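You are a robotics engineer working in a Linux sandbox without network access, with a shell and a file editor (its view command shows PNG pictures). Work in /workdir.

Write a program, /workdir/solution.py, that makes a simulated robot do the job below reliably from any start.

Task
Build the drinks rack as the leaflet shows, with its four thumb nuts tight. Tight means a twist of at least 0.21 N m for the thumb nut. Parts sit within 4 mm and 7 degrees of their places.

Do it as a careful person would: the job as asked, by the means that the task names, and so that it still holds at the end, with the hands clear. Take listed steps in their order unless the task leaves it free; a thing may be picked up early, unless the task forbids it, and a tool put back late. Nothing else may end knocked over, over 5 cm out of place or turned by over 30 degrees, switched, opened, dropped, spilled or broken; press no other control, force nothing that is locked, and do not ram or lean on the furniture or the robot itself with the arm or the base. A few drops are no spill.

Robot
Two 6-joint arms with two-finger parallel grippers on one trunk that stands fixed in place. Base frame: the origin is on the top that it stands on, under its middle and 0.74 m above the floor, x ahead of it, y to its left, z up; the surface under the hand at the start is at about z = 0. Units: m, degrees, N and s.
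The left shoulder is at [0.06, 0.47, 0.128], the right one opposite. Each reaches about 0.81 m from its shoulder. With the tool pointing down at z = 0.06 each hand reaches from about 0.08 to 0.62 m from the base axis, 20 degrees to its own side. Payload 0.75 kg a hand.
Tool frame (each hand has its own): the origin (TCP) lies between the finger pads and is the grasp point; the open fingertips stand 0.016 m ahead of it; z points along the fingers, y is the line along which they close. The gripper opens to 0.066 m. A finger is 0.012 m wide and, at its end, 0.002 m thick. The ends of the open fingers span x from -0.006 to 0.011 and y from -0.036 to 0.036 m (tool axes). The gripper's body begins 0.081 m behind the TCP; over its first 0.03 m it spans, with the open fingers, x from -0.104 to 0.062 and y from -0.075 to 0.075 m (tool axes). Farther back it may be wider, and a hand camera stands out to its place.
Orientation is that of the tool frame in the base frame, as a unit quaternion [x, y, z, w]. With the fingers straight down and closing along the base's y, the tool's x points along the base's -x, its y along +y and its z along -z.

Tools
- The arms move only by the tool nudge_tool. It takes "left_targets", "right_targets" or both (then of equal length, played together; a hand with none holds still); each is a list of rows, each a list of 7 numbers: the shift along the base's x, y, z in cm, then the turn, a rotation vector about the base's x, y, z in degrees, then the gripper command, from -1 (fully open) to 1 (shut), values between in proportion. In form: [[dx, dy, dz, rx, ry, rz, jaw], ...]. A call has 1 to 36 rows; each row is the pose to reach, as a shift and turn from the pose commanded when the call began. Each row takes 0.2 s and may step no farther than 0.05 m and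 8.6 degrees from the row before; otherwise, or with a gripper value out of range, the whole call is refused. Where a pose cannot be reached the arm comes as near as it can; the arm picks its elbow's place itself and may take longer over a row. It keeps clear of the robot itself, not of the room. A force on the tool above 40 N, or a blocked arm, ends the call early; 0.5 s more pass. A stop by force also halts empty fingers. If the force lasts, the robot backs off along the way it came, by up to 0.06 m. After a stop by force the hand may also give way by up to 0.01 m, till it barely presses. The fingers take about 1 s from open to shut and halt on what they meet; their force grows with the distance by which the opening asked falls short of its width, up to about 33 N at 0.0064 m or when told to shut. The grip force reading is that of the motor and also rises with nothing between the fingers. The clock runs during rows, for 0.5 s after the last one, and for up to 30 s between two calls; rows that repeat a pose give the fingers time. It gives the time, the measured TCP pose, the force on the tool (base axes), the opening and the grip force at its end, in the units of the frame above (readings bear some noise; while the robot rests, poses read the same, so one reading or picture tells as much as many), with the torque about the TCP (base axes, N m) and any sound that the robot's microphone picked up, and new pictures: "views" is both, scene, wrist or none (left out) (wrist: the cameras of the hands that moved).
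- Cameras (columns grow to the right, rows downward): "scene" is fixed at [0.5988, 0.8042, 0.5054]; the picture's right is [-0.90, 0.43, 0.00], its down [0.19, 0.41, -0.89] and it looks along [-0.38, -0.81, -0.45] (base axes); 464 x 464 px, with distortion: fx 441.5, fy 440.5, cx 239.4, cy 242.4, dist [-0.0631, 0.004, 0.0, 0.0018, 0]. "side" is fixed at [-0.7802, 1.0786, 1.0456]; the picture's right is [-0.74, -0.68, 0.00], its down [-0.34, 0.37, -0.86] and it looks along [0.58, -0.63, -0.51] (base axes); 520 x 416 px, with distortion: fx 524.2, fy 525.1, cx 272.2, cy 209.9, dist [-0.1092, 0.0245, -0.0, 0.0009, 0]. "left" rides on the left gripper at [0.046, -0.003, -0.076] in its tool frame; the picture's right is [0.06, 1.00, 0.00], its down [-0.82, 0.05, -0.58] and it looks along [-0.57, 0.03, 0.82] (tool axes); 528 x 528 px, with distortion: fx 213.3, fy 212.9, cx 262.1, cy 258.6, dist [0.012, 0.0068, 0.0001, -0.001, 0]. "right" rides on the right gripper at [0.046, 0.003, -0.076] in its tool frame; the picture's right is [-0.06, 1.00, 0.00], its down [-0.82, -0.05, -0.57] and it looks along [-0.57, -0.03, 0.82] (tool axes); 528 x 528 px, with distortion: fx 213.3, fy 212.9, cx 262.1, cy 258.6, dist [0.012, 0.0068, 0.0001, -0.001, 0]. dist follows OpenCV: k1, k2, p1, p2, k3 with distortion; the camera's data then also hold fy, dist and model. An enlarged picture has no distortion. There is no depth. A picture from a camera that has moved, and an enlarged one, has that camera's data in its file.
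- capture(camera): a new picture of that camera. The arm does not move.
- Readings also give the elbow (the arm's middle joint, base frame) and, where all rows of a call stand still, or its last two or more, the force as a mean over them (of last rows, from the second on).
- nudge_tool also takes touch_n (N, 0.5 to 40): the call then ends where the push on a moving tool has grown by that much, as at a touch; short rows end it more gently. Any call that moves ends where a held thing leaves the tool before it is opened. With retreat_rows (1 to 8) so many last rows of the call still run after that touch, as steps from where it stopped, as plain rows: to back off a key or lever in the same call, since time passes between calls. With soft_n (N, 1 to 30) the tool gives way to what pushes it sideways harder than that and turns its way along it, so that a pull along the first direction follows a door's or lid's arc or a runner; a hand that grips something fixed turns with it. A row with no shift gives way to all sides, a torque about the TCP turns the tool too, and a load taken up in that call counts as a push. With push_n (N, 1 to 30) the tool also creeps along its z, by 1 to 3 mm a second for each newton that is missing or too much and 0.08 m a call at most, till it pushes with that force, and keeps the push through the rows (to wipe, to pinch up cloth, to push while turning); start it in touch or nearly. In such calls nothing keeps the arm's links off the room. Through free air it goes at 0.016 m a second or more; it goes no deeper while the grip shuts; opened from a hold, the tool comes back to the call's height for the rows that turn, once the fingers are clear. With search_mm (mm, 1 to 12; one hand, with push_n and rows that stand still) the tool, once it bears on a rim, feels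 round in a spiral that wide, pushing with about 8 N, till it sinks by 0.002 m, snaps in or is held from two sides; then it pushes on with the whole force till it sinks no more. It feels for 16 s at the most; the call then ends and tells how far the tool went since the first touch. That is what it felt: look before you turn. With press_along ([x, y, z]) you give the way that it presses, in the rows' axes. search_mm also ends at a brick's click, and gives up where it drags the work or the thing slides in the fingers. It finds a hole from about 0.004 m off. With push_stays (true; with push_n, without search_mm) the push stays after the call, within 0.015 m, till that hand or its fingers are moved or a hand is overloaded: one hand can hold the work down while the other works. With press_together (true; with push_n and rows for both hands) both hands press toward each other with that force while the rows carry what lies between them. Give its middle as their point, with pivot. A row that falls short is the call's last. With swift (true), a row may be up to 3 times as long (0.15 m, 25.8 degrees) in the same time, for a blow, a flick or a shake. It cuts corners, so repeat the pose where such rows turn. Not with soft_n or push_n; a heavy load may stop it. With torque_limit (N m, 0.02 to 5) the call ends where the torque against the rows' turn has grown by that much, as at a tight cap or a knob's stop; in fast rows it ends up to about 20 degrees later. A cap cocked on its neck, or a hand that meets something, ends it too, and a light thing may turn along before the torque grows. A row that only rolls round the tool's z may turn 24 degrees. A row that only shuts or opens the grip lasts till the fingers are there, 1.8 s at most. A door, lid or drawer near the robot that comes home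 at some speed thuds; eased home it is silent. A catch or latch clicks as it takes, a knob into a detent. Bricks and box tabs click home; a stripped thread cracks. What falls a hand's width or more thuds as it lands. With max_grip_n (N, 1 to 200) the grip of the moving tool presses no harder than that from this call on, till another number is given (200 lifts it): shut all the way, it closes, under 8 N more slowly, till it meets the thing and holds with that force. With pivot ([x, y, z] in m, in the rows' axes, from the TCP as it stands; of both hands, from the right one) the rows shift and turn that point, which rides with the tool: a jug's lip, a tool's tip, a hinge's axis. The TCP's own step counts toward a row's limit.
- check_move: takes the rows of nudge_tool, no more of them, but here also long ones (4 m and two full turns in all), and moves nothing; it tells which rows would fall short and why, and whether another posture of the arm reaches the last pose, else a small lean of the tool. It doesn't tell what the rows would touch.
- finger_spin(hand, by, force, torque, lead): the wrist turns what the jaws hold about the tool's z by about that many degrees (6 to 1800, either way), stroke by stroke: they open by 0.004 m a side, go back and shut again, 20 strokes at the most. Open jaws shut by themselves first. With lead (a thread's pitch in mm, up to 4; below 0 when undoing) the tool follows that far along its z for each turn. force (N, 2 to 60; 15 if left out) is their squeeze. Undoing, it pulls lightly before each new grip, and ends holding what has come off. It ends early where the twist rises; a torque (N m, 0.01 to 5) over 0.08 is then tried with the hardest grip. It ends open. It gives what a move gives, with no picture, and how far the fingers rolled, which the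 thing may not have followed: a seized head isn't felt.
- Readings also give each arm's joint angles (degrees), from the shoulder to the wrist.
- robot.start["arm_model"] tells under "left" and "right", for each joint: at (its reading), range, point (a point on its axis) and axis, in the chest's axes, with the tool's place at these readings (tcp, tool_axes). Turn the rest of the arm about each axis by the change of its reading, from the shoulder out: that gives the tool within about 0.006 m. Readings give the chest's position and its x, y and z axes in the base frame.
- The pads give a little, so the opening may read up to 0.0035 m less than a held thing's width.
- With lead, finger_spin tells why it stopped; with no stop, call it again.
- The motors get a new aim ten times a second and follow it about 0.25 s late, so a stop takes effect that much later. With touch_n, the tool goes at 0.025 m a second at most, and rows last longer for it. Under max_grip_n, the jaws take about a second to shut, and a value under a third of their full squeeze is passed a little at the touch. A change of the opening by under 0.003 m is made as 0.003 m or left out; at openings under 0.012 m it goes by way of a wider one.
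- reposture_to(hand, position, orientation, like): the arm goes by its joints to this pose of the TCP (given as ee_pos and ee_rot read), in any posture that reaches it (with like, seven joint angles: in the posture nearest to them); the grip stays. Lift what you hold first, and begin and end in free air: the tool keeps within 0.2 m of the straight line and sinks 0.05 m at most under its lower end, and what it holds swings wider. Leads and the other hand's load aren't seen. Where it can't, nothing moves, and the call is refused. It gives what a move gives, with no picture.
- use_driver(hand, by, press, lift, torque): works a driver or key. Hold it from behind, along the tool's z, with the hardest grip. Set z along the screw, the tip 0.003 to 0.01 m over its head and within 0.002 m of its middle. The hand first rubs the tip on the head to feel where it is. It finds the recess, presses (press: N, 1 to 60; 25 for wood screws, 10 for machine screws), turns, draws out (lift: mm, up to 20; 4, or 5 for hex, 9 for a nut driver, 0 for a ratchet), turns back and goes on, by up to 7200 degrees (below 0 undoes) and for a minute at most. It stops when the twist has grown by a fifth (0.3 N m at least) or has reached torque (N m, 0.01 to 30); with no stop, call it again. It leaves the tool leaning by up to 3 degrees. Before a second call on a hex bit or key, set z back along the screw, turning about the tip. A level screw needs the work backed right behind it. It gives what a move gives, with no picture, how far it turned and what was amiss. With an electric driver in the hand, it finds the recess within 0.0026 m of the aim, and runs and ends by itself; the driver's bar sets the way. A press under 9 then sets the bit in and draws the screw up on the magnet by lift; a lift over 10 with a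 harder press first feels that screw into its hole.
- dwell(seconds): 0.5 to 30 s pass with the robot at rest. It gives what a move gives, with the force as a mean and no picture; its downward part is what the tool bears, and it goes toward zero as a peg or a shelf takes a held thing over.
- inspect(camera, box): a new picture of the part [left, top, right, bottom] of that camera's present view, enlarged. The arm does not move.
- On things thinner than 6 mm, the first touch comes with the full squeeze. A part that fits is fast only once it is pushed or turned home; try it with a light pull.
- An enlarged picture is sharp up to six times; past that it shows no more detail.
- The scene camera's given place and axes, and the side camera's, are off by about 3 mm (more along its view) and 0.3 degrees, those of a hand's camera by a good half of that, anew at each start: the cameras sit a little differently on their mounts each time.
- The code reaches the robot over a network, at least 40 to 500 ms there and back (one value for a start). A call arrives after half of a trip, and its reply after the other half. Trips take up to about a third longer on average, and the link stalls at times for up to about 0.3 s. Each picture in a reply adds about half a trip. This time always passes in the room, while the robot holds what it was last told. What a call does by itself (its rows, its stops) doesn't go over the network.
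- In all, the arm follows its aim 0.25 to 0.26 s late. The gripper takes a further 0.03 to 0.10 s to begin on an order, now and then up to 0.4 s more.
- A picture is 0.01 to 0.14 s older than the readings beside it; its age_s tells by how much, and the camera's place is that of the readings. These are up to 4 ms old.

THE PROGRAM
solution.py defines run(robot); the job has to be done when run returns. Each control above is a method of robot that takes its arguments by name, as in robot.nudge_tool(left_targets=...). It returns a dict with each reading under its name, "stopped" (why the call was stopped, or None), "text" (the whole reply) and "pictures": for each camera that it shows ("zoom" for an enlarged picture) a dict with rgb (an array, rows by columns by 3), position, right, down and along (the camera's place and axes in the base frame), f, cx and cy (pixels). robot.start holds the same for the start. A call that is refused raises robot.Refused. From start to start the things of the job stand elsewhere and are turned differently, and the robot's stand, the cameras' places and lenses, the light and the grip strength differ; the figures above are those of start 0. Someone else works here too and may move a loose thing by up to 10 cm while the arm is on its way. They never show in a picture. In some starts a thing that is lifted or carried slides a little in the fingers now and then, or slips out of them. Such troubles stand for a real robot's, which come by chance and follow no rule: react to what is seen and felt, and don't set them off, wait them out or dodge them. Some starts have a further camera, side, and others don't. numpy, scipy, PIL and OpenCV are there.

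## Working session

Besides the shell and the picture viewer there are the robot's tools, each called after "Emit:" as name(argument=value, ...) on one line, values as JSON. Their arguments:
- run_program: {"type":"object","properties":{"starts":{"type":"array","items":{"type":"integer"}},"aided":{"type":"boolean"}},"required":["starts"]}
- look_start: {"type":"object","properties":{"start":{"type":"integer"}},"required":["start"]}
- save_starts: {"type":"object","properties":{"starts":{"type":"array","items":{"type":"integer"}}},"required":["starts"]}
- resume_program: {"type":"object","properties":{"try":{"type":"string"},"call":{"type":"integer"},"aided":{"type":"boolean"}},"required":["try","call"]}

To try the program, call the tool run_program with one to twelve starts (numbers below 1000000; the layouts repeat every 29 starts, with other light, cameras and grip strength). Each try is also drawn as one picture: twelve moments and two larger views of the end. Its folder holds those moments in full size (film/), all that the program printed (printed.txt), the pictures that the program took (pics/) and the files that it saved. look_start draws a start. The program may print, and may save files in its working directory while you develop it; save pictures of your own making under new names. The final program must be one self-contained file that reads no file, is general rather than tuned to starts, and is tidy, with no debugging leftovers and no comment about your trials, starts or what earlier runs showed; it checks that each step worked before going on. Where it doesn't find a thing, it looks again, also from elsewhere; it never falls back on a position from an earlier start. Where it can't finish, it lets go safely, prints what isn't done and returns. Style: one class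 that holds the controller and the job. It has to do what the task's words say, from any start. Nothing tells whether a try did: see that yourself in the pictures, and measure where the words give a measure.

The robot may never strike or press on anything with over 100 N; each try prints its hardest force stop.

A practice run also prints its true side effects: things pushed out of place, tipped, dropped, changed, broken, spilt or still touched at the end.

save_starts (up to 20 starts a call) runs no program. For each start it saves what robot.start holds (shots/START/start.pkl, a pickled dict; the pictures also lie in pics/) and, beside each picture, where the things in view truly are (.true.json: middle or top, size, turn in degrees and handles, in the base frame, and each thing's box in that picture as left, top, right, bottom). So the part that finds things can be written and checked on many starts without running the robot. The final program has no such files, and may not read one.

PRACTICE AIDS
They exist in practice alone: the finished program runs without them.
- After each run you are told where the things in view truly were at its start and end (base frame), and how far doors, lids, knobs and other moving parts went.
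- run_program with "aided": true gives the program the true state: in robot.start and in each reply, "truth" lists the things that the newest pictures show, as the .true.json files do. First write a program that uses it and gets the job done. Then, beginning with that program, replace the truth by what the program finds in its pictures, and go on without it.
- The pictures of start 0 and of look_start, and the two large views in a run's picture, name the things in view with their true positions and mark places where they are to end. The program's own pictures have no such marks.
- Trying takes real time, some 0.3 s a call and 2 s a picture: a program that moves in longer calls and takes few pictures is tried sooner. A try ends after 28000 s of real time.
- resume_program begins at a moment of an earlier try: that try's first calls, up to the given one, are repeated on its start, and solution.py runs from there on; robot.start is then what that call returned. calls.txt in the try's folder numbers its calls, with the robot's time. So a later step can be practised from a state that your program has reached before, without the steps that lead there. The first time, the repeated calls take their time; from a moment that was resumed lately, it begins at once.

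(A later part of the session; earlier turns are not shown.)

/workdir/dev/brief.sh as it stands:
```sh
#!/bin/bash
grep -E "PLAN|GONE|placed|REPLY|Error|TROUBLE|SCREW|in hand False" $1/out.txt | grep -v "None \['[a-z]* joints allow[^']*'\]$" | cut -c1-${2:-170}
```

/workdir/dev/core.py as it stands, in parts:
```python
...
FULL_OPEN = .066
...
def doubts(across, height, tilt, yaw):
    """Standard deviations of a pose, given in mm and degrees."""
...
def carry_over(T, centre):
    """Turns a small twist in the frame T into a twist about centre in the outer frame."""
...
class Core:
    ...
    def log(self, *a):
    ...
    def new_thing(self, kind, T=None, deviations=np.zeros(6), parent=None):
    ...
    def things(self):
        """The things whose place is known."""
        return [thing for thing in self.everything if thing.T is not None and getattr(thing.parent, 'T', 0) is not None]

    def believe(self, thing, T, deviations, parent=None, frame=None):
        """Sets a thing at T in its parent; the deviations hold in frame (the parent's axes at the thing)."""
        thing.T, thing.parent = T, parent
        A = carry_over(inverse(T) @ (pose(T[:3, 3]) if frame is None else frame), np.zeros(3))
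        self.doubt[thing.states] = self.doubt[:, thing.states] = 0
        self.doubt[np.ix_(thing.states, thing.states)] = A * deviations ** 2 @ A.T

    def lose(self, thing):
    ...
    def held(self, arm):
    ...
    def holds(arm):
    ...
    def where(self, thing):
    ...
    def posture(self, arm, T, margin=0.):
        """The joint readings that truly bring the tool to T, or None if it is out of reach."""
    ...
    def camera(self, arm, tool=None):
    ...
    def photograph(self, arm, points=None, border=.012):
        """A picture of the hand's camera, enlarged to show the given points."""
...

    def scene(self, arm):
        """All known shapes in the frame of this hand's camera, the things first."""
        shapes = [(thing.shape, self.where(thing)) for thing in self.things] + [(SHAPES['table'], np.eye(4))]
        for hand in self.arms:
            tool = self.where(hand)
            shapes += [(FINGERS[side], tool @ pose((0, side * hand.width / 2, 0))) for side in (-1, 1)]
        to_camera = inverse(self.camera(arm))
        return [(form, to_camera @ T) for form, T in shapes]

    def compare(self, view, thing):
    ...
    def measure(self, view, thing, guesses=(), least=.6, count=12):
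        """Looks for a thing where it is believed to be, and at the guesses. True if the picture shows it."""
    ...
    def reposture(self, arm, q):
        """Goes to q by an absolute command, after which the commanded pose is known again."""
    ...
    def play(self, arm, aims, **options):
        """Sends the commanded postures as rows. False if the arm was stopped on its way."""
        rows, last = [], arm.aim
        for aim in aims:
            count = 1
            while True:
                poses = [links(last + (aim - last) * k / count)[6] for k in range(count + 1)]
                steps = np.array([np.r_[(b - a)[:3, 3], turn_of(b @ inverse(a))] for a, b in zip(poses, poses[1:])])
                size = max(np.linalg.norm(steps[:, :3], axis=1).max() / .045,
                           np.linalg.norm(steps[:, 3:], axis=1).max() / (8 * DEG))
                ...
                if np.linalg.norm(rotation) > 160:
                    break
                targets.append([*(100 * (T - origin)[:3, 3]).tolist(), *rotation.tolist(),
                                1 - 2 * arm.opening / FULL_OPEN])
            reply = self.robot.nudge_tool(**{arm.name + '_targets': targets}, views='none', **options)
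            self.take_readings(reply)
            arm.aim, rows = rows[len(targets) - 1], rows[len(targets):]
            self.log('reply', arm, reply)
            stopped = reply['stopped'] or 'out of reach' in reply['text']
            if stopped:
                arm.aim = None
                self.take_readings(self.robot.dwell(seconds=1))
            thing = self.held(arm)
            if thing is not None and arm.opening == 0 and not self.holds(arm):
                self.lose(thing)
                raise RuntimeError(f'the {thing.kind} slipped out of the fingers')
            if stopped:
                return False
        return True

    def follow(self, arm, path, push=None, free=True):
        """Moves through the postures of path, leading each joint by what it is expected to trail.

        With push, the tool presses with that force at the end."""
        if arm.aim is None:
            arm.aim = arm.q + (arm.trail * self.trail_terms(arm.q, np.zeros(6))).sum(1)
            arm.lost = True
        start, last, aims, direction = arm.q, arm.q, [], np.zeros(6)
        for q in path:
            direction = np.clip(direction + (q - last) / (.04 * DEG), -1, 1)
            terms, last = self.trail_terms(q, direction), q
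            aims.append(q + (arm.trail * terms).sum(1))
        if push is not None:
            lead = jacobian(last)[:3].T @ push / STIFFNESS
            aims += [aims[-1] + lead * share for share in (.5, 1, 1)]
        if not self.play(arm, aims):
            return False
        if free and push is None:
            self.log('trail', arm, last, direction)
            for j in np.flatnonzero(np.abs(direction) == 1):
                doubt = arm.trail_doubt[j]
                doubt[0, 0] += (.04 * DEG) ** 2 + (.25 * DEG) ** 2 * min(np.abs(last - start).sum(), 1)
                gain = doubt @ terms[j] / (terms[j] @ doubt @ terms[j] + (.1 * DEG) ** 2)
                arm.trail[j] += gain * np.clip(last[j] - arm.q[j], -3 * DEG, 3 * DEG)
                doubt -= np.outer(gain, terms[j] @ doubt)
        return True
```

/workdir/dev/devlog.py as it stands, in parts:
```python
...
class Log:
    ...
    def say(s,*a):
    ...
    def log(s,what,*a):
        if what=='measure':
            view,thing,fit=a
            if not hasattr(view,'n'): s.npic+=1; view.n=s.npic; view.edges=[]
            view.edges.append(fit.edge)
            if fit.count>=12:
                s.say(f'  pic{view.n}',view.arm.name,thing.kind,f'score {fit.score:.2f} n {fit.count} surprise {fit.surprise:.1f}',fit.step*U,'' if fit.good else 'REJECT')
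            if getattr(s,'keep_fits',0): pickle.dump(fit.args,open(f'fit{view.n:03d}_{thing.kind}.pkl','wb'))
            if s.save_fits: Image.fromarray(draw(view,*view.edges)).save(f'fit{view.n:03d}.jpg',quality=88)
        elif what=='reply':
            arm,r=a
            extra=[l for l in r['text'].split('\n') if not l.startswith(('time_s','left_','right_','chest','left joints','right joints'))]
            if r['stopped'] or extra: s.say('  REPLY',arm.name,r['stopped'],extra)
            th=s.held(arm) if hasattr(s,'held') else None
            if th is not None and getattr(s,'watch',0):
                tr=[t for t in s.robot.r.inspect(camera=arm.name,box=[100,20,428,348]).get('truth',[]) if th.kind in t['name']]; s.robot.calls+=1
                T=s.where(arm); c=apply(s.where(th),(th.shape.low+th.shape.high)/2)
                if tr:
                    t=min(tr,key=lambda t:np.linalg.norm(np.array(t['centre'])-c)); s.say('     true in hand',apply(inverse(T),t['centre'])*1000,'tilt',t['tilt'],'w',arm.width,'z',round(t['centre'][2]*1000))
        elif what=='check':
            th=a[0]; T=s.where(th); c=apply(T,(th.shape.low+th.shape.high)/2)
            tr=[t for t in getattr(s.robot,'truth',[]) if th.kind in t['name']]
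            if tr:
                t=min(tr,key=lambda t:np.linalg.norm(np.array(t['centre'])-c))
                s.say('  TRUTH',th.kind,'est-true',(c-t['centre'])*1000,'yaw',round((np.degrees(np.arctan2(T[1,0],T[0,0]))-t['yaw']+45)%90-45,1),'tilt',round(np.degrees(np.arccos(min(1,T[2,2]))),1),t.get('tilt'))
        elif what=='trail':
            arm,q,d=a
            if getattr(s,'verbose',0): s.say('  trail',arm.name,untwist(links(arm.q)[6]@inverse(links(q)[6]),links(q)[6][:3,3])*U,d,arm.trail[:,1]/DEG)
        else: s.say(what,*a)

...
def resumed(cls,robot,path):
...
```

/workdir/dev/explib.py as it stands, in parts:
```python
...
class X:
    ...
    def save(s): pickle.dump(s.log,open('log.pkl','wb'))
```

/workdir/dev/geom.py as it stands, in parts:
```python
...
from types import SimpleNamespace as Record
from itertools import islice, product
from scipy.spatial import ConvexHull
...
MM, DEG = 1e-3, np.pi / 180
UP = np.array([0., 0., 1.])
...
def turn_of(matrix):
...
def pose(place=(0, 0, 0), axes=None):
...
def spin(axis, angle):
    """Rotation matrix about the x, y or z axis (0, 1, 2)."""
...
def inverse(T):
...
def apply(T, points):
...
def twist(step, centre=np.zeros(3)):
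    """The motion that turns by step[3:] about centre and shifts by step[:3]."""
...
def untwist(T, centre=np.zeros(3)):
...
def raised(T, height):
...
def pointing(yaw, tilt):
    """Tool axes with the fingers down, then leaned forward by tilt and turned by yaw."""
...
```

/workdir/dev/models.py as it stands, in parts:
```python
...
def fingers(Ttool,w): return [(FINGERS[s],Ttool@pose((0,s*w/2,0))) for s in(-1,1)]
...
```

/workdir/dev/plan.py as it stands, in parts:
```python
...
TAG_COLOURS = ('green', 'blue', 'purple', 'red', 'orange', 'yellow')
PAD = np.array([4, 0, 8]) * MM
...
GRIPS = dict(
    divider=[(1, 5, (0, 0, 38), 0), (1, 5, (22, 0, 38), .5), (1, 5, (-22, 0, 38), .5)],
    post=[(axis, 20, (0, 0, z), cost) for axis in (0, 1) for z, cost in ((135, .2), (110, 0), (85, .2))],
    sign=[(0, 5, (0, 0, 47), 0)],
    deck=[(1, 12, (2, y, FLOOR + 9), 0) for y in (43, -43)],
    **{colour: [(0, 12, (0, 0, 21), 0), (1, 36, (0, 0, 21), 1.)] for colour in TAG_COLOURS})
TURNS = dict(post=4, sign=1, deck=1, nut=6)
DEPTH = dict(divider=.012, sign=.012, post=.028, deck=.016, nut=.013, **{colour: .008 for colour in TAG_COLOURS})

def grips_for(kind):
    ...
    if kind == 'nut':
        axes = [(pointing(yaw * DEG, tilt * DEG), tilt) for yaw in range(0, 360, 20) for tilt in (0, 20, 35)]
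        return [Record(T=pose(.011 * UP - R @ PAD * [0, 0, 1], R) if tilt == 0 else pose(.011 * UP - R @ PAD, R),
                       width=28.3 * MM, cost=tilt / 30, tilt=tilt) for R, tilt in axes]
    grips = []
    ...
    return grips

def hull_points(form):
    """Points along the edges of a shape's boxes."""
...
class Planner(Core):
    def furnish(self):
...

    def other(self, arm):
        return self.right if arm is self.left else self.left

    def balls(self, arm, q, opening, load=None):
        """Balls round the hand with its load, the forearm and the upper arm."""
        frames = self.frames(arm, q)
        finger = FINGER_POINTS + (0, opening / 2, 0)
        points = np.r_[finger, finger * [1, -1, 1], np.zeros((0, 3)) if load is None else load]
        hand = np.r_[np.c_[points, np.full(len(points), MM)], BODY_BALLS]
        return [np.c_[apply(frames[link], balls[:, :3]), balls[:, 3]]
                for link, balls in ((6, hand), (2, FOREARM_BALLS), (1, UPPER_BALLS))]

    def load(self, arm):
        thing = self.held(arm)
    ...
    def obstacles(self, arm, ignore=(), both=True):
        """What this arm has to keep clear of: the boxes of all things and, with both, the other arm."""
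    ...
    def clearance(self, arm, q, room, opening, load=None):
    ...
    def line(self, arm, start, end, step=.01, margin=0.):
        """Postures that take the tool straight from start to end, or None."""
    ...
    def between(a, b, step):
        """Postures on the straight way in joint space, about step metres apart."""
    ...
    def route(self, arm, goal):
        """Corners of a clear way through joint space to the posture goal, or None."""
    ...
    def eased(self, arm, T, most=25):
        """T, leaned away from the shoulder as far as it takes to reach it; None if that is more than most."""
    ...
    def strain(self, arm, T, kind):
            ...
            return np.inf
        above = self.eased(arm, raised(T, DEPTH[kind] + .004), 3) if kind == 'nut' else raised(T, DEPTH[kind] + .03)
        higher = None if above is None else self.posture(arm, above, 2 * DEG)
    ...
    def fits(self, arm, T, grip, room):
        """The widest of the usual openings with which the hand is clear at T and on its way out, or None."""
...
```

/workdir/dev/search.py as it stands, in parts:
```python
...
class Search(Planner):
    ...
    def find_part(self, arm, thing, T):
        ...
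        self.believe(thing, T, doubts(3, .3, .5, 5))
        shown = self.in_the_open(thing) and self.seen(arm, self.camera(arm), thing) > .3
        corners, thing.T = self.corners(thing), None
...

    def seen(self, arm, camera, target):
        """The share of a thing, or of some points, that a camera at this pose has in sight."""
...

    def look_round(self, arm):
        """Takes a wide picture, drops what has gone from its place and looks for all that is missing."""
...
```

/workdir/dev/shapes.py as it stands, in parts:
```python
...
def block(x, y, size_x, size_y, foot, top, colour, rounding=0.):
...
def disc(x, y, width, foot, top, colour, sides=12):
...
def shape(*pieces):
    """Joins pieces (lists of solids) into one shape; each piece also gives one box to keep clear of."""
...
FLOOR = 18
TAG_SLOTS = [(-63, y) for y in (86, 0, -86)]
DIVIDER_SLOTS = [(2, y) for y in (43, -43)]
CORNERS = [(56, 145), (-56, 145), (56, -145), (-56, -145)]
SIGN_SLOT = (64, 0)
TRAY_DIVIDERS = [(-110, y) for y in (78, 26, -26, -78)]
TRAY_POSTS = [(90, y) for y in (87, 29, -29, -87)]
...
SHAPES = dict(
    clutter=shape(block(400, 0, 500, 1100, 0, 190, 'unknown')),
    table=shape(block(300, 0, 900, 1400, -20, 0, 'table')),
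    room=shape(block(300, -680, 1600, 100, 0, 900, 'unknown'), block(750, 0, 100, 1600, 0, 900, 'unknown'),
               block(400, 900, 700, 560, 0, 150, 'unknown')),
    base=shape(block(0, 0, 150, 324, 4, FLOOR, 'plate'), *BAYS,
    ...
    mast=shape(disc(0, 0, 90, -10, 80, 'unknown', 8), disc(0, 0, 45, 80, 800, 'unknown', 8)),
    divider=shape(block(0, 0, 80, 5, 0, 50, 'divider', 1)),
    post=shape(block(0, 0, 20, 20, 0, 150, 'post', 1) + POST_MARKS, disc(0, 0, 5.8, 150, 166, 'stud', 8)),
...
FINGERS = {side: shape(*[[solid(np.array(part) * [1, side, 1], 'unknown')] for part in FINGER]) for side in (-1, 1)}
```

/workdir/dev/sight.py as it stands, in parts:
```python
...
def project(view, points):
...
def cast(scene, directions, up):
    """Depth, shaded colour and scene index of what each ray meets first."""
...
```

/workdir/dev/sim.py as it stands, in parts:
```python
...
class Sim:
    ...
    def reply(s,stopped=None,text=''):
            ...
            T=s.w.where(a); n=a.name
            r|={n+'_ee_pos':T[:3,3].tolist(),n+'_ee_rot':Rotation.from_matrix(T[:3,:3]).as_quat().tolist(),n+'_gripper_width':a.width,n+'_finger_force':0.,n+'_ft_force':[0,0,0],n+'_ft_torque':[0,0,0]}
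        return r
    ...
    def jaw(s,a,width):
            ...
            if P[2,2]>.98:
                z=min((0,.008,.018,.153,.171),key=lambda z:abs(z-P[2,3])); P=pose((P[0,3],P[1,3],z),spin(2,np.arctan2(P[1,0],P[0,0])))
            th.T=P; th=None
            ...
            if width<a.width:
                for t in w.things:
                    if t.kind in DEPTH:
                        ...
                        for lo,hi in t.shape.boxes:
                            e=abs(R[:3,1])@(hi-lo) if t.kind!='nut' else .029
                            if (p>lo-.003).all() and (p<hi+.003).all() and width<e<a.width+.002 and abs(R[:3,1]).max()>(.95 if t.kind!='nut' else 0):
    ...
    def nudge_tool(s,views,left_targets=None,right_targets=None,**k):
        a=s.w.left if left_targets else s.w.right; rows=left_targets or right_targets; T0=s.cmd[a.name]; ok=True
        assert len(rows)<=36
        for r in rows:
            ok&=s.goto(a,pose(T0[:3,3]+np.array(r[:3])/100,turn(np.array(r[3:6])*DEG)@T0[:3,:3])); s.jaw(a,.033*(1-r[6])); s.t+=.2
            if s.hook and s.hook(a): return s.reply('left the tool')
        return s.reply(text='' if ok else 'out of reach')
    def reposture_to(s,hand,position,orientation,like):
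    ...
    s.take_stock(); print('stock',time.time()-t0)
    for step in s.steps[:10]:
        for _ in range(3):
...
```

```bash
cd /workdir; cp -r dev tmp/dev_018; python3 - <<'E'
p='dev/shapes.py'; s=open(p).read()
s=s.replace("""    divider=shape(""","""    hand=shape(block(0, 0, 56, 152, -114, -80, 'unknown'), block(-65, 0, 100, 56, -140, -88, 'unknown'),
               block(46, 0, 40, 48, -108, -66, 'unknown'), disc(0, 0, 84, -245, -114, 'unknown', 8)),
    divider=shape(""")
open(p,'w').write(s)

p='dev/core.py'; s=open(p).read()
s=s.replace("""        return [thing for thing in self.everything if thing.T is not None and getattr(thing.parent, 'T', 0) is not None]
""","""        return [thing for thing in self.everything if self.known(thing)]

    def known(self, thing):
        return thing is None or thing.kind == 'arm' or thing.T is not None and self.known(thing.parent)
""")
s=s.replace('''        """Sets a thing at T in its parent; the deviations hold in frame (the parent's axes at the thing)."""
        thing.T, thing.parent = T, parent
        A = carry_over(inverse(T) @ (pose(T[:3, 3]) if frame is None else frame), np.zeros(3))
        self.doubt[thing.states] = self.doubt[:, thing.states] = 0
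        self.doubt[np.ix_(thing.states, thing.states)] = A * deviations ** 2 @ A.T
''','''        """Sets a thing at T in its parent, forgetting what was known of its pose."""
        thing.T, thing.parent = T, parent
        self.doubt[thing.states] = self.doubt[:, thing.states] = 0
        self.loosen(thing, deviations, frame)

    def loosen(self, thing, deviations, frame=None):
        """Adds to the doubt on a thing's pose; the deviations hold in frame (the parent's axes at the thing)."""
        A = carry_over(inverse(thing.T) @ (pose(thing.T[:3, 3]) if frame is None else frame), np.zeros(3))
        self.doubt[np.ix_(thing.states, thing.states)] += A * deviations ** 2 @ A.T
''')
s=s.replace('''    def scene(self, arm):
        """All known shapes in the frame of this hand's camera, the things first."""
        shapes = [(thing.shape, self.where(thing)) for thing in self.things] + [(SHAPES['table'], np.eye(4))]
        for hand in self.arms:
            tool = self.where(hand)
            shapes += [(FINGERS[side], tool @ pose((0, side * hand.width / 2, 0))) for side in (-1, 1)]
        to_camera = inverse(self.camera(arm))
        return [(form, to_camera @ T) for form, T in shapes]
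''','''    def other(self, arm):
        return self.right if arm is self.left else self.left

    def scene(self, arm, tool=None):
        """All known shapes in the frame of this hand's camera, the things first."""
        other, tool = self.other(arm), self.where(arm) if tool is None else tool
        shapes = [(thing.shape, self.where(thing)) for thing in self.things]
        shapes += [(SHAPES['table'], np.eye(4)), (SHAPES['hand'], self.where(other))]
        shapes += [(FINGERS[side], T @ pose((0, side * hand.width / 2, 0)))
                   for hand, T in ((arm, tool), (other, self.where(other))) for side in (-1, 1)]
        to_camera = inverse(self.camera(arm, tool))
        return [(form, to_camera @ T) for form, T in shapes]
''')
s=s.replace("if thing is not None and arm.opening == 0 and not self.holds(arm):","if thing is not None and not self.holds(arm):")
s=s.replace("""    def follow(self, arm, path, push=None, free=True):""","""    def follow(self, arm, path, push=None, free=True, **options):""")
s=s.replace("""        if not self.play(arm, aims):
            return False""","""        if not self.play(arm, aims, **options):
            return False""")
s=s.replace("""            stopped = reply['stopped'] or 'out of reach' in reply['text']
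            if stopped:
""","""            arm.stop = reply['stopped'] or ('out of reach' if 'out of reach' in reply['text'] else '')
            if arm.stop:
""").replace("""            if stopped:
                return False""","""            if arm.stop:
                return False""")
open(p,'w').write(s)

p='dev/plan.py'; s=open(p).read()
s=s.replace("""    def other(self, arm):
        return self.right if arm is self.left else self.left

""","")
s=s.replace("""    divider=[(1, 5, (0, 0, 38), 0), (1, 5, (22, 0, 38), .5), (1, 5, (-22, 0, 38), .5)],""","""    divider=[(1, 5, (0, 0, 32), 0), (1, 5, (22, 0, 32), 1), (1, 5, (-22, 0, 32), 1)],""")
s=s.replace("sign=[(0, 5, (0, 0, 47), 0)]","sign=[(0, 5, (0, 0, 40), 0)]").replace("(2, y, FLOOR + 9)","(2, y, FLOOR + 10)")
s=s.replace("nut=.013,","nut=.007,")
s=s.replace("""        return [Record(T=pose(.011 * UP - R @ PAD * [0, 0, 1], R) if tilt == 0 else pose(.011 * UP - R @ PAD, R),
                       width=28.3 * MM, cost=tilt / 30, tilt=tilt) for R, tilt in axes]""","""        return [Record(T=pose(.011 * UP - R @ PAD, R), width=NUT_WIDTH, cost=tilt / 30, tilt=tilt) for R, tilt in axes]""")
s=s.replace("TURNS = ","NUT_WIDTH = 28.3 * MM\nTURNS = ")
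s=s.replace("""self.eased(arm, raised(T, DEPTH[kind] + .004), 3) if kind == 'nut'""","""self.eased(arm, raised(T, DEPTH[kind] + .004), 4) if kind == 'nut'""")
open(p,'w').write(s)

p='dev/search.py'; s=open(p).read()
s=s.replace("self.seen(arm, self.camera(arm), thing) > .3","self.seen(arm, self.where(arm), thing) > .3")
a=s.index("    def seen("); b=s.index("    def look_round(")
s=s[:a]+'''    def seen(self, arm, tool, target):
        """The share of a thing, or of some points, that the hand's camera has in sight with the tool at this pose."""
        points = target if isinstance(target, np.ndarray) else apply(self.where(target), hull_points(target.shape))
        points = apply(inverse(self.camera(arm, tool)), points)
        pixels = project(arm.lens, points) / arm.lens.size
        shapes = [entry for entry, thing in zip_longest(self.scene(arm, tool), self.things) if thing is not target]
        depth = cast(shapes, points / points[:, 2:], UP)[0]
        framed = ((pixels > .02) & (pixels < (.98, .85))).all(1) & (points[:, 2] > .02)
        return np.mean(framed & (depth > points[:, 2] - .004))

'''+s[b:]
open(p,'w').write(s)
p='dev/geom.py'; s=open(p).read()
s=s.replace("import islice, product","import islice, product, zip_longest")
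open(p,'w').write(s)
E
cat > dev/skills.py <<'E'
from search import *
U = np.array([1000] * 3 + [1 / DEG] * 3)

IN_HAND = np.array([3 * MM, .5 * MM, 4 * MM, 1 * DEG, 5 * DEG, 1.5 * DEG])
# Tool poses from which the left hand (and, mirrored, the right) looks over the table: place, yaw and tilt.
LOOKOUTS = (((.34, .38, .32), 0, 0), ((.29, .14, .30), -30, 5), ((.36, .12, .26), -90, 10), ((.20, .10, .30), -70, 0),
            ((.24, .24, .30), -160, -5), ((.22, .28, .32), 0, -10), ((.44, .30, .27), -10, 5), ((.34, .44, .30), 70, 0))
SIGHT = spin(1, -12 * DEG)[:, 2]
# Flat parts show badly to the hand that holds them, so the other hand looks at their face: its axis.
FACES = dict(divider=1, sign=0, deck=2)
# A wrist stroke on a nut: its sweep, its step for each row, the rise in torque that ends it,
# and how far from the wrist's axis the nut lies toward the middle of the pads.
RUN_DOWN = Record(sweep=290 * DEG, step=6 * DEG, torque=.08, shift=2 * MM)
PULL_TIGHT = Record(sweep=52 * DEG, step=1.5 * DEG, torque=.27, shift=4 * MM)


class Skills(Search):
    def travel(self, arm, q):
        """Takes the arm to the posture q through free air."""
        if arm.lost or arm.aim is None:
            self.reposture(arm, arm.q)
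        corners = None if q is None else self.route(arm, q)
        if corners is None:
            raise RuntimeError('there is no clear way')
        path, step = [arm.q], .04 if self.held(arm) is None else .028
        for corner in corners:
            path += self.between(path[-1], corner, step)
        if not self.follow(arm, path[1:-1] + [q + share * (path[-2] - q) for share in (.4, .12, 0)]):
            raise RuntimeError('the arm was stopped on its way')

    def park(self, arm):
        q = self.posture(arm, pose(arm.shoulder + (.24, -.03 * np.sign(arm.shoulder[1]), .19), pointing(0, 0)))
        if np.abs(q - arm.q).max() > .1:
            self.travel(arm, q)

    def glide(self, arm, T, step=.008, **options):
        """Takes the tool straight to T, or leaned as little as it takes to get there."""
        T = self.eased(arm, T)
        path = None if T is None else self.line(arm, self.where(arm), T, step)
        if path is None:
            raise RuntimeError('a place is out of reach')
        return self.follow(arm, path, **options)

    def miss(self, arm, T, point):
        """How far a point (in the tool's frame) and the tool's axes are from where they are with the tool at T."""
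        now = self.where(arm)
        return np.r_[apply(now, point) - apply(T, point), turn_of(now @ inverse(T))]

    def line_up(self, arm, T, back, point, within=.7 * MM, turned=.8 * DEG):
        """Nears T from the side of back in short steps, so that no joint turns round, until it ends in line."""
        for attempt in range(3):
            for distance in (.015, .010, .005, 0)[attempt == 0:]:
                self.glide(arm, pose(distance * back) @ T)
            miss = self.miss(arm, self.eased(arm, T), point)
            self.log('  lined up', miss * U)
            if np.linalg.norm(np.cross(miss[:3], back)) < within and np.linalg.norm(miss[3:]) < turned:
                return

    def set_fingers(self, arm, opening):
        arm.opening = float(np.clip(opening, 0, FULL_OPEN))
        self.follow(arm, [arm.q] * 6, free=False)

    # ------------------------------------------------------------ looking

    def go_and_see(self, arm, targets, distance, tilts=(0, 20, 40), face=np.zeros(3)):
        """Takes a free hand to where its camera has the best sight of some things or points, and of a face."""
        centre = np.mean([(t if isinstance(t, np.ndarray) else self.corners(t)).mean(0) for t in targets], 0)
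        room, choices = self.obstacles(arm), []
        for yaw, tilt, away in product(range(0, 360, 20), tilts, (distance, distance * 1.3)):
            axes = pointing(yaw * DEG, tilt * DEG)
            T = pose(centre - axes @ (away * SIGHT + arm.mount[:3, 3]), axes)
            q = self.posture(arm, T, 3 * DEG)
            if q is not None and self.clearance(arm, q, room, FULL_OPEN) > .03:
                sight = sum(self.seen(arm, T, target) for target in targets) + abs(axes @ SIGHT @ face)
                choices.append((sight - away - .02 * np.abs(q - arm.q).sum(), q))
        for _, q in sorted(choices, key=lambda choice: -choice[0])[:3]:
            if self.route(arm, q) is not None:
                arm.opening = FULL_OPEN
                self.travel(arm, q)
                return True
        return False

    def nearest_arm(self, point):
        return self.left if point[1] > 0 else self.right

    def survey(self, wanted, thorough=False):
        """Looks from one place after another, until the wanted things are known."""
        def found():
            return all(self.known(thing) for thing in wanted)

        for thing, distance in product(wanted, (.24, .34)):
            if thing.T is None and thing.last is not None:
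                arm = self.nearest_arm(thing.last)
                ring = np.array([thing.last * [1, 1, 0] + spin(2, a) @ (.07, 0, .01) for a in np.arange(8) * np.pi / 4])
                self.park(self.other(arm))
                if self.go_and_see(arm, [ring], distance):
                    self.look_round(arm)
        for jitter, arm in product((0, 1), self.arms):
            side = np.sign(arm.shoulder[1])
            for k, (place, yaw, tilt) in enumerate(LOOKOUTS):
                if found() and not (thorough and not jitter and k < 5):
                    break
                T = pose(np.multiply(place, (1, side, 1)), pointing((side * yaw + 35 * jitter) * DEG, tilt * DEG))
                q = self.posture(arm, T)
                self.park(self.other(arm))
                if q is not None and self.clearance(arm, q, self.obstacles(arm), FULL_OPEN) > .015:
                    arm.opening = FULL_OPEN
                    self.travel(arm, q)
                    self.look_round(arm)
        if not found():
            raise RuntimeError('not found: ' + ', '.join(thing.kind for thing in wanted if not self.known(thing)))

    def gauge(self, arm, thing, view=None):
        """Measures how a thing sits in the fingers, where it may have slid down."""
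        if view is None:
            view = self.photograph(arm, self.corners(thing), .02)
        deviations = IN_HAND if view.arm is arm else np.maximum(IN_HAND, 1.5 * MM)
        self.believe(thing, thing.T, deviations, arm, pose(PAD))
        down = -self.where(arm)[2, :3] * [1, 0, 1]
        slid = [pose(down * length) @ thing.T for length in (.007, .014, .021) if thing.kind not in ('nut', 'deck')]
        good = self.measure(view, thing, slid)
        self.log('check', thing)
        self.log('  in hand', good, untwist(thing.T @ arm.grip.T, PAD) * U)
        return good

    def surroundings(self, parent, slot):
        """Points round a place on the rack."""
        if np.abs(slot[:2, 3]).max() < MM:
            return apply(self.where(parent), np.array([(*at, z) for at in CORNERS for z in (46, 90, 130)]) * MM)
        ticks = (-.05, 0, .05)
        return apply(self.where(parent), np.clip(slot[:3, 3] + list(product(ticks, ticks, (.008,))),
                                                 parent.shape.low, parent.shape.high))

    def take_aim(self, eye, arm, thing, parent, near):
        """Measures a held thing and the part of the rack that it goes into."""
        if eye is arm:
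            if parent is not None:
                self.measure(self.photograph(arm, near, .03), parent, count=40)
            return self.gauge(arm, thing)
        view = self.photograph(eye, np.r_[near, self.corners(thing)], .02)
        self.measure(view, parent, count=40)
        for post in self.things:
            if thing is self.deck and post.kind == 'post':
                self.measure(view, post)
        return self.gauge(arm, thing, view)

    # ------------------------------------------------------------ handling

    def locate(self, arm, thing):
        """Measures a thing that is about to be taken; drops it from what is known if it isn't there."""
        self.loosen(thing, doubts(2.5, .2, .3, 4) if thing.parent is None else doubts(.4, .1, .3, .3))
        view = self.photograph(arm, self.corners(thing), .03)
        if thing.parent is not None:
            self.measure(view, thing.parent, count=40)
        if not self.measure(view, thing, least=.5):
            self.lose(thing)
            raise RuntimeError(f'the {thing.kind} is not where it was')
        self.log('check', thing)

    def pick(self, arm, thing, grip):
        T, room = self.where(thing) @ grip.T, self.obstacles(arm, both=False)
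        arm.opening, arm.grip = FULL_OPEN, grip
        for back in ((-15, 0, -70), (0, 0, -70), (15, 0, -60), (0, 0, -45), (0, 0, -30)):
            above = self.eased(arm, T @ pose(np.array(back) * MM))
            q = None if above is None else self.posture(arm, above)
            if q is not None and self.clearance(arm, q, room, FULL_OPEN) > 4 * MM:
                break
        self.travel(arm, q)
        self.locate(arm, thing)
        T = self.where(thing) @ grip.T
        arm.opening = self.fits(arm, T, grip, self.obstacles(arm, [thing], both=False)) or grip.width + .01
        self.glide(arm, T @ pose((0, 0, -.028)))
        if thing.parent is None:
            self.locate(arm, thing)
            T = self.where(thing) @ grip.T
        self.line_up(arm, T @ pose((0, 0, -.006)), -T[:3, 2], PAD, within=1.2 * MM, turned=1.5 * DEG)
        self.glide(arm, T, free=False)
        self.set_fingers(arm, 0)
        self.log('  gripped', arm.width, arm.squeeze, self.miss(arm, T, PAD) * U)
        if not self.holds(arm):
            raise RuntimeError(f'the fingers missed the {thing.kind}')
        off = untwist(inverse(self.where(arm)) @ T, PAD) * [1, 0, 1, 0, 1, 0]
        thing.origin = thing.parent, thing.T
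        self.believe(thing, twist(off, PAD) @ inverse(grip.T), IN_HAND / 3, arm, pose(PAD))
        self.glide(arm, raised(T, DEPTH[thing.kind]), .006, free=False)
        self.glide(arm, raised(T, DEPTH[thing.kind] + .025), .012)
        if thing.kind not in ('divider', 'sign'):
            self.gauge(arm, thing)

    def let_go(self, arm):
        self.set_fingers(arm, arm.grip.width + .012)
        self.glide(arm, self.where(arm) @ pose((0, 0, -.03)), free=False)
        self.glide(arm, self.where(arm) @ pose((0, 0, -.035)), .015, free=False)

    def put(self, arm, thing, parent, slot):
        """Sets a held thing into its slot on parent, or down on the table. True if it is then seen to be there."""
        depth, eye = DEPTH[thing.kind], arm
        near = None if parent is None else self.surroundings(parent, slot)
        fine = (.4 * MM, .2 * DEG) if thing is self.deck else (.7 * MM, 1 * DEG)

        def tool(height):
            return raised(self.where(parent) @ slot, height) @ inverse(thing.T)

        def short():
            return self.miss(arm, tool(0), thing.T[:3, 3])[2]

        hover = self.eased(arm, tool(depth + .028))
        self.travel(arm, None if hover is None else self.posture(arm, hover))
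        for attempt in range(6):
            if eye is arm and parent is not None and (thing.kind in FACES or attempt == 2):
                face = self.where(thing)[:3, FACES[thing.kind]] if thing.kind in FACES else np.zeros(3)
                distance = .12 + .45 * np.ptp(self.corners(thing), axis=0).max()
                if self.go_and_see(self.other(arm), [thing, near], distance, (25, 38, 50), face):
                    eye = self.other(arm)
            self.take_aim(eye, arm, thing, parent, near)
            if eye is not arm:
                self.glide(arm, tool(depth + .018))
                self.take_aim(eye, arm, thing, parent, near)
            if parent is not None:
                self.line_up(arm, tool(depth + .004), UP, thing.T[:3, 3], *fine)
            self.glide(arm, tool(max(depth - .007, 0)), .004, free=False)
            self.log('  entered', self.miss(arm, tool(0), thing.T[:3, 3]) * U, self.reply[arm.name + '_ft_force'])
            if short() < depth - .003:
                self.glide(arm, tool(0), .005, push=-4 * UP)
                self.log('  seated', self.miss(arm, tool(0), thing.T[:3, 3]) * U, self.reply[arm.name + '_ft_force'])
            self.take_aim(eye, arm, thing, parent, near)
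            self.log('  short', short() * 1000)
            if short() < .003:
                break
            self.glide(arm, tool(depth + .028), free=False)
        else:
            raise RuntimeError(f'the {thing.kind} does not go in')
        self.believe(thing, slot, doubts(1, 1, 1.5, 1.5), parent)
        self.let_go(arm)
        view = self.photograph(eye, self.corners(thing), .03)
        if parent is not None:
            self.measure(view, parent, count=40)
        good = self.measure(view, thing)
        self.log('check', thing)
        self.log('  placed', good, untwist(inverse(slot) @ thing.T) * U)
        return good

    # ------------------------------------------------------------ nuts

    def roll(self, arm, angle, step=7.5 * DEG, **options):
        """Turns the wrist alone until it reads angle. False if it was stopped."""
        angles = np.linspace(arm.q[5], angle, int(abs(angle - arm.q[5]) / step) + 2)[1:]
        return self.follow(arm, [np.r_[arm.q[:5], a] for a in angles], free=False, **options)

    def wrench(self, arm, nut, stroke):
        """One stroke on a nut that is on its stud, beginning and ending with open fingers. True if the twist rose."""
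        self.roll(arm, -stroke.sweep / 2)
        self.loosen(self.base, doubts(.4, 0, 0, .1))
        self.loosen(nut, doubts(.4, 1, .5, 0))
        if not self.measure(self.photograph(arm, self.corners(nut), .02), nut, least=.4):
            raise RuntimeError('a nut is not on its stud')
        seat = apply(self.where(self.deck), np.r_[nut.T[:2, 3], FLOOR * MM])
        axes = pointing(np.arctan2(*(seat - arm.shoulder)[1::-1]), 0) @ spin(2, -stroke.sweep / 2)
        T = pose(seat + .0125 * UP - axes @ (stroke.shift, 0, PAD[2]), axes)
        for _ in range(3):
            miss = self.miss(arm, T, PAD)
            if np.abs(miss[:3]).max() < 1.3 * MM:
                break
            self.glide(arm, T, free=miss[2] > -.003)
        self.set_fingers(arm, 0)
        self.log('  SCREW height', round(nut.T[2, 3] * 1000 - FLOOR, 2), 'miss', self.miss(arm, T, PAD) * U, arm.width)
        rose = self.holds(arm) and not self.roll(arm, stroke.sweep / 2, stroke.step, torque_limit=stroke.torque)
        self.log('    roll', round(arm.q[5] / DEG + stroke.sweep / 2 / DEG, 1), self.miss(arm, T, PAD)[:3] * 1000, arm.width, self.reply[arm.name + '_ft_torque'])
        rose = rose and 'torque' in arm.stop
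        self.set_fingers(arm, NUT_WIDTH + .013)
        return rose

    def tighten(self, arm, nut):
        """Runs a nut down its stud and pulls it tight."""
        snug = False
        for _ in range(16):
            stroke = PULL_TIGHT if snug else RUN_DOWN
            snug = self.wrench(arm, nut, stroke)
            if snug and stroke is PULL_TIGHT:
                self.let_go(arm)
                return
        raise RuntimeError('a nut does not get tight')
E
cat > dev/job.py <<'E'
from skills import *


class Job(Skills):
    def __init__(self, robot):
        super().__init__(robot)
        self.furnish()
        self.base, self.deck, self.tray, self.leaflet = map(self.new_thing, ('base', 'deck', 'tray', 'leaflet'))
        for kind, places in (('divider', TRAY_DIVIDERS), ('post', TRAY_POSTS), ('sign', [(0, 0)])):
            for at in places:
                self.new_thing(kind, pose(np.r_[at, 8] * MM), doubts(.5, .1, .3, .5), self.tray)
        for kind in TAG_COLOURS + ('nut',) * 4:
            self.new_thing(kind)
        self.write_steps()

    def write_steps(self):
        base, deck = self.base, self.deck
        steps = ([(kind, base, (*at, FLOOR)) for kind, at in zip(TAG_COLOURS[:3], TAG_SLOTS)]
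                 + [('divider', base, (*at, FLOOR)) for at in DIVIDER_SLOTS]
                 + [('post', base, (*at, FLOOR)) for at in CORNERS]
                 + [('deck', base, (0, 0, 153))]
                 + [('nut', deck, (*at, FLOOR + 6)) for at in CORNERS]
                 + [('sign', deck, (*SIGN_SLOT, FLOOR))]
                 + [('divider', deck, (*at, FLOOR)) for at in DIVIDER_SLOTS]
                 + [(kind, deck, (*at, FLOOR)) for kind, at in zip(TAG_COLOURS[3:], TAG_SLOTS)])
        self.steps = [Record(kind=kind, parent=parent, slot=pose(np.array(at) * MM), thing=None)
                      for kind, parent, at in steps]

    def take_stock(self):
        self.survey(self.everything, thorough=True)

    def goals(self, step):
        turns = TURNS.get(step.kind, 2)
        return [self.where(step.parent) @ step.slot @ pose(axes=spin(2, 2 * np.pi * k / turns)) for k in range(turns)]

    def move(self, thing, plan, parent):
        self.log('PLAN', thing.kind, plan.arm.name, 'tilt', plan.grip.tilt, round(plan.grip.width, 3), round(plan.cost, 1), plan.halt, self.where(thing)[:3, 3] * 1000, plan.place[:3, 3] * 1000)
        slot = inverse(self.where(parent)) @ plan.place
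        self.park(self.other(plan.arm))
        self.pick(plan.arm, thing, plan.grip)
        return self.put(plan.arm, thing, parent, slot)

    def carry_out(self, step):
        spare = [thing for thing in self.everything if thing.kind == step.kind and not thing.done]
        self.survey(spare)
        plans = [(self.plan(thing, self.goals(step)), thing) for thing in spare]
        plans = [(plan, thing) for plan, thing in plans if plan is not None]
        if not plans:
            raise RuntimeError(f'the {step.kind} is out of reach')
        plan, thing = min(plans, key=lambda entry: entry[0].cost)
        self.move(thing, plan, None if plan.halt else step.parent)
        if not plan.halt:
            if thing.kind == 'nut':
                self.tighten(plan.arm, thing)
            thing.done, step.thing = True, thing
E
python3 - <<'E'
p='/workdir/dev/sim.py'; s=open(p).read()
s=s.replace("for step in s.steps[:10]:","for step in s.steps:")
s=s.replace("""        assert len(rows)<=36
""","""        assert len(rows)<=36
        if 'torque_limit' in k:
            s.n=getattr(s,'n',0)+1
            if s.n%4==3 or k['torque_limit']>.2: s.cmd[a.name]=s.w.where(a); return s.reply('torque')
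""")
s=s.replace("(0,.008,.018,.153,.171)","(0,.008,.018,.153,.171,.177)").replace("else .029","else .0283")
open(p,'w').write(s)
E
cd dev; timeout 550 python3 sim.py 3 2>&1 | tail -5; ./brief.sh ../tmp/sim3 | tail -50
```

```text
    self.tighten(plan.arm, thing)
    ~~~~~~~~~~~~^^^^^^^^^^^^^^^^^
  File "/workdir/dev/skills.py", line 282, in tighten
    raise RuntimeError('a nut does not get tight')
RuntimeError: a nut does not get tight
 440.0 #472   SCREW height 0.51 miss [ 0.12  0.1  -0.07 -0.02  0.02  0.35] 0.005515393746256795
 441.2 #473   REPLY right None ['']
 441.4 #474   REPLY right None ['']
 442.6 #476   REPLY right None ['']
 442.6 #476   SCREW height 0.51 miss [ 0.13  0.1  -0.07 -0.02  0.02  0.35] 0.0055153937462567885
 443.8 #477   REPLY right None ['']
 444.0 #478   REPLY right None ['']
 445.2 #480   REPLY right None ['']
 445.2 #480   SCREW height 0.51 miss [ 0.12  0.1  -0.07 -0.02  0.02  0.35] 0.005515393746256787
 446.4 #481   REPLY right None ['']
 446.6 #482   REPLY right None ['']
 447.8 #484   REPLY right None ['']
 447.8 #484   SCREW height 0.51 miss [ 0.13  0.1  -0.07 -0.02  0.02  0.35] 0.005515393746256777
 449.0 #485   REPLY right None ['']
 449.2 #486   REPLY right None ['']
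 450.4 #488   REPLY right None ['']
 450.4 #488   SCREW height 0.51 miss [ 0.13  0.1  -0.07 -0.02  0.02  0.35] 0.005515393746256768
 451.6 #489   REPLY right None ['']
 451.8 #490   REPLY right None ['']
 453.0 #492   REPLY right None ['']
 453.0 #492   SCREW height 0.51 miss [ 0.13  0.1  -0.07 -0.01  0.02  0.35] 0.005515393746256762
 454.2 #493   REPLY right None ['']
 454.4 #494   REPLY right None ['']
 455.6 #496   REPLY right None ['']
 455.6 #496   SCREW height 0.51 miss [ 0.13  0.1  -0.07 -0.01  0.02  0.35] 0.005515393746256759
 456.8 #497   REPLY right None ['']
 457.0 #498   REPLY right None ['']
 458.2 #500   REPLY right None ['']
 458.2 #500   SCREW height 0.51 miss [ 0.13  0.1  -0.07 -0.01  0.02  0.35] 0.005515393746256751
 459.4 #501   REPLY right None ['']
 459.6 #502   REPLY right None ['']
 460.8 #504   REPLY right None ['']
 460.8 #504   SCREW height 0.51 miss [ 0.13  0.1  -0.07 -0.01  0.02  0.35] 0.0055153937462567425
 462.0 #505   REPLY right None ['']
 462.2 #506   REPLY right None ['']
 463.4 #508   REPLY right None ['']
 463.4 #508   SCREW height 0.51 miss [ 0.13  0.1  -0.07 -0.01  0.02  0.35] 0.005515393746256733
 464.6 #509   REPLY right None ['']
 464.8 #510   REPLY right None ['']
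 466.0 #512   REPLY right None ['']
 466.0 #512   SCREW height 0.51 miss [ 0.13  0.1  -0.07 -0.01  0.02  0.35] 0.00551539374625673
 467.2 #513   REPLY right None ['']
 467.4 #514   REPLY right None ['']
 468.6 #516   REPLY right None ['']
 468.6 #516   SCREW height 0.51 miss [ 0.13  0.1  -0.07 -0.01  0.02  0.35] 0.005515393746256728
 469.8 #517   REPLY right None ['']
 470.0 #518   REPLY right None ['']
 471.2 #520   REPLY right None ['']
 471.2 #520   SCREW height 0.51 miss [ 0.13  0.1  -0.07 -0.01  0.02  0.35] 0.0055153937462567235
 472.4 #521   REPLY right None ['']
```

```bash
cd /workdir/dev; sed -i "s/for t in w.things:/for t in w.things[::-1]:/" sim.py; sed -i "s/if not l.startswith((/if l and not l.startswith((/" devlog.py; timeout 570 python3 sim.py 3 2>&1 | tail -5; ./brief.sh ../tmp/sim3 | grep -v SCREW | tail -50
```

```text
stock 29.91669273376465
194.10439586639404
  72.4 #94 PLAN purple right tilt 0 0.012 0.1 False [ 114.39 -202.82    0.21] [ 247.08 -151.2    17.9 ]
  87.6 #120   placed True [-1.16 -1.98  1.62 -0.09 -0.12 -0.05]
  87.6 #120 PLAN divider right tilt 0 0.005 0.1 False [ 244.53 -468.17    7.98] [311.83 -22.38  17.89]
 109.0 #145   placed True [-0.9  -2.18 -0.47 -0.48 -0.4   0.02]
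 109.0 #145 PLAN divider right tilt 0 0.005 0.1 False [ 244.89 -416.02    7.96] [ 312.01 -108.14   17.88]
 129.6 #169   placed True [-0.88 -2.    0.64 -0.68 -0.48 -0.16]
 129.6 #169 PLAN post right tilt 30 0.02 1.4 False [ 444.94 -418.98    7.98] [365.97  79.91  17.91]
 152.8 #195   placed False [0. 0. 0. 0. 0. 0.]
 152.8 #195 PLAN post right tilt 20 0.02 0.5 False [ 444.94 -477.03    7.97] [253.96  79.85  17.87]
 176.4 #221   placed True [-1.35 -0.56 -2.2  -0.2  -3.63  0.02]
 176.4 #221 PLAN post right tilt 0 0.02 0.0 False [ 444.88 -361.06    7.98] [ 366.01 -210.12   17.9 ]
 197.8 #246   placed True [-1.21 -1.14  1.45  0.05 -0.36  0.18]
 197.8 #246 PLAN post right tilt 0 0.02 0.0 False [ 444.81 -303.09    8.  ] [ 253.94 -210.16   17.87]
 218.8 #272   placed True [-1.25  1.03  1.61 -0.18 -0.4  -0.08]
 218.8 #272 PLAN deck left tilt 30 0.012 2.1 False [303.86 226.8   -0.04] [309.91 -65.17 152.88]
 249.6 #301   placed False [0. 0. 0. 0. 0. 0.]
 249.6 #301 PLAN nut left tilt 0 0.028 0.0 False [339.57 419.63  -0.07] [365.87  79.87 176.91]
 276.4 #328   placed True [-0.64 -0.54 -3.82 -0.11  0.32  0.01]
 303.8 #341   REPLY left torque []
 309.6 #348   REPLY left torque []
 313.4 #353 PLAN nut left tilt 0 0.028 0.0 False [149.96 150.2   -0.01] [249.51  80.3  174.75]
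 333.0 #380   placed True [-0.42  0.89 -4.51  0.28  0.04  0.17]
 360.0 #393   REPLY left torque []
 365.8 #400   REPLY left torque []
 369.6 #405 PLAN nut left tilt 0 0.028 6.1 True [229.88 390.07  -0.04] [140.  -0.   0.]
 393.8 #428   placed True [-0.04  0.27 -0.03  0.01  0.02 -0.09]
 393.8 #428 PLAN nut right tilt 0 0.028 0.0 False [139.96   0.27  -0.03] [ 360.56 -212.32  177.96]
 425.2 #456   placed True [-0.14 -0.88 -4.74  0.33  0.02 -0.24]
 452.4 #469   REPLY right torque []
 458.2 #476   REPLY right torque []
 462.0 #481 PLAN nut left tilt 20 0.028 6.9 True [610.32 227.84  -0.02] [140.  -0.   0.]
 495.6 #506   placed True [-0.54  1.57  0.05 -0.1  -0.03  0.16]
 495.6 #506 PLAN nut right tilt 0 0.028 0.0 False [139.46   1.57   0.05] [ 246.69 -213.7   176.17]
 523.4 #533   placed True [-0.7  -0.88 -5.    0.04 -0.16  0.05]
 550.4 #546   REPLY right torque []
 556.2 #553   REPLY right torque []
 560.0 #558 PLAN sign right tilt 10 0.005 0.4 False [ 355.71 -394.04    7.99] [367.18 -70.2  170.  ]
 583.6 #584   placed True [-0.44 -0.88  1.25  0.31  0.04  0.22]
 583.6 #584 PLAN divider right tilt 10 0.005 0.3 False [ 246.17 -368.36    7.97] [306.32 -27.58 170.22]
 618.2 #611   placed True [-2.73  0.19  1.19 -0.43 -0.11  0.01]
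 618.2 #611 PLAN divider right tilt 0 0.005 0.1 False [ 246.28 -316.2     7.97] [ 305.81 -113.51  170.09]
 644.8 #636   placed True [-0.15 -0.85  0.7  -0.03 -0.32  0.09]
 644.8 #636 PLAN red right tilt 30 0.012 2.2 False [448.85 -69.13   0.13] [241.71  15.87 170.55]
 669.4 #664   placed False [0. 0. 0. 0. 0. 0.]
 669.4 #664 PLAN orange right tilt 0 0.012 0.3 False [ 139.13 -153.5     0.06] [241.16 -70.02 170.4 ]
 689.2 #690   placed True [-0.39 -0.78  1.89 -0.29  0.04 -0.  ]
 689.2 #690 PLAN yellow left tilt 0 0.012 6.0 True [324.48 348.22   0.26] [140.  -0.   0.]
 715.8 #713   placed True [-0.19  1.26  1.45 -0.34 -0.16  0.02]
 715.8 #713 PLAN yellow right tilt 0 0.012 0.0 False [139.81   1.26   1.45] [ 240.68 -156.83  170.2 ]
 742.8 #740   placed True [-0.51 -0.89  1.92 -0.21 -0.01  0.01]
```

```bash
cd /workdir; cat > solution.py <<'E'
import sys,os; os.environ['OMP_NUM_THREADS']='1'; sys.path.insert(0,'/workdir/dev')
from devlog import *
from job import *
import traceback
class X(Log,Job): pass
def run(robot):
    s=resumed(X,robot,'/workdir/runs/018_start3/state290.pkl'); old=s.steps; s.write_steps()
    for a,b in zip(s.steps,old): a.thing=b.thing
    try:
        for step in s.steps[10:]:
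            for _ in range(3):
                if step.thing is None: s.carry_out(step)
            s.save()
        for a in s.arms: s.park(a)
    except Exception: s.say(traceback.format_exc()); s.save()
E
```

```text
(no output)
```

Emit:
resume_program(try="018_start3", call=290, aided=true)

```text
start 3: the program ran to its end; ended at 2308 s after 748 calls; force stops 0; side effects: none; picture: runs/024_start3/film.png
truly, at the start (base frame, m): upper deck middle [0.304, 0.227, 0.015], turned -4.0 degrees; rack post middle [0.445, -0.303, 0.091], turned -90.0 degrees; bay divider middle [0.245, -0.312, 0.033], turned -90.0 degrees; rack post middle [0.445, -0.361, 0.091], turned -90.0 degrees; bay divider middle [0.245, -0.364, 0.033], turned -90.0 degrees; rack post middle [0.445, -0.419, 0.091], turned -90.0 degrees; bay divider middle [0.245, -0.416, 0.033], turned -90.0 degrees; rack post middle [0.445, -0.477, 0.091], turned -90.0 degrees; bay divider middle [0.245, -0.468, 0.033], turned -90.0 degrees; red bay tag middle [0.447, -0.065, 0.015], turned 143.0 degrees; orange bay tag middle [0.137, -0.15, 0.015], turned -175.0 degrees; yellow bay tag middle [0.322, 0.353, 0.015], turned -46.0 degrees; green bay tag middle [0.141, 0.044, 0.015], turned -127.0 degrees; blue bay tag middle [0.431, -0.173, 0.015], turned -177.0 degrees; purple bay tag middle [0.114, -0.203, 0.015], turned -31.0 degrees; drinks sign middle [0.355, -0.39, 0.038], turned -90.0 degrees
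truly, at the end (base frame, m): upper deck middle [0.311, -0.065, 0.169], turned -90.0 degrees; rack post middle [0.253, -0.21, 0.101], turned -1.0 degrees; bay divider middle [0.312, -0.108, 0.197], turned -90.0 degrees; rack post middle [0.365, -0.21, 0.101], turned -92.0 degrees; bay divider middle [0.313, -0.02, 0.197], turned -90.0 degrees; rack post middle [0.366, 0.08, 0.101], turned 0.0 degrees; bay divider middle [0.311, -0.108, 0.043], turned -90.0 degrees; rack post middle [0.254, 0.08, 0.101], turned 0.0 degrees; bay divider middle [0.312, -0.023, 0.043], turned -90.0 degrees; red bay tag middle [0.248, 0.021, 0.187], turned 91.0 degrees; orange bay tag middle [0.248, -0.064, 0.187], turned 90.0 degrees; yellow bay tag middle [0.247, -0.151, 0.187], turned -90.0 degrees; blue bay tag middle [0.246, -0.065, 0.033], turned -90.0 degrees; purple bay tag middle [0.246, -0.151, 0.033], turned -90.0 degrees; drinks sign middle [0.375, -0.065, 0.202], turned -90.0 degrees; thumb nut middle [0.253, -0.211, 0.18], turned -128.0 degrees
```

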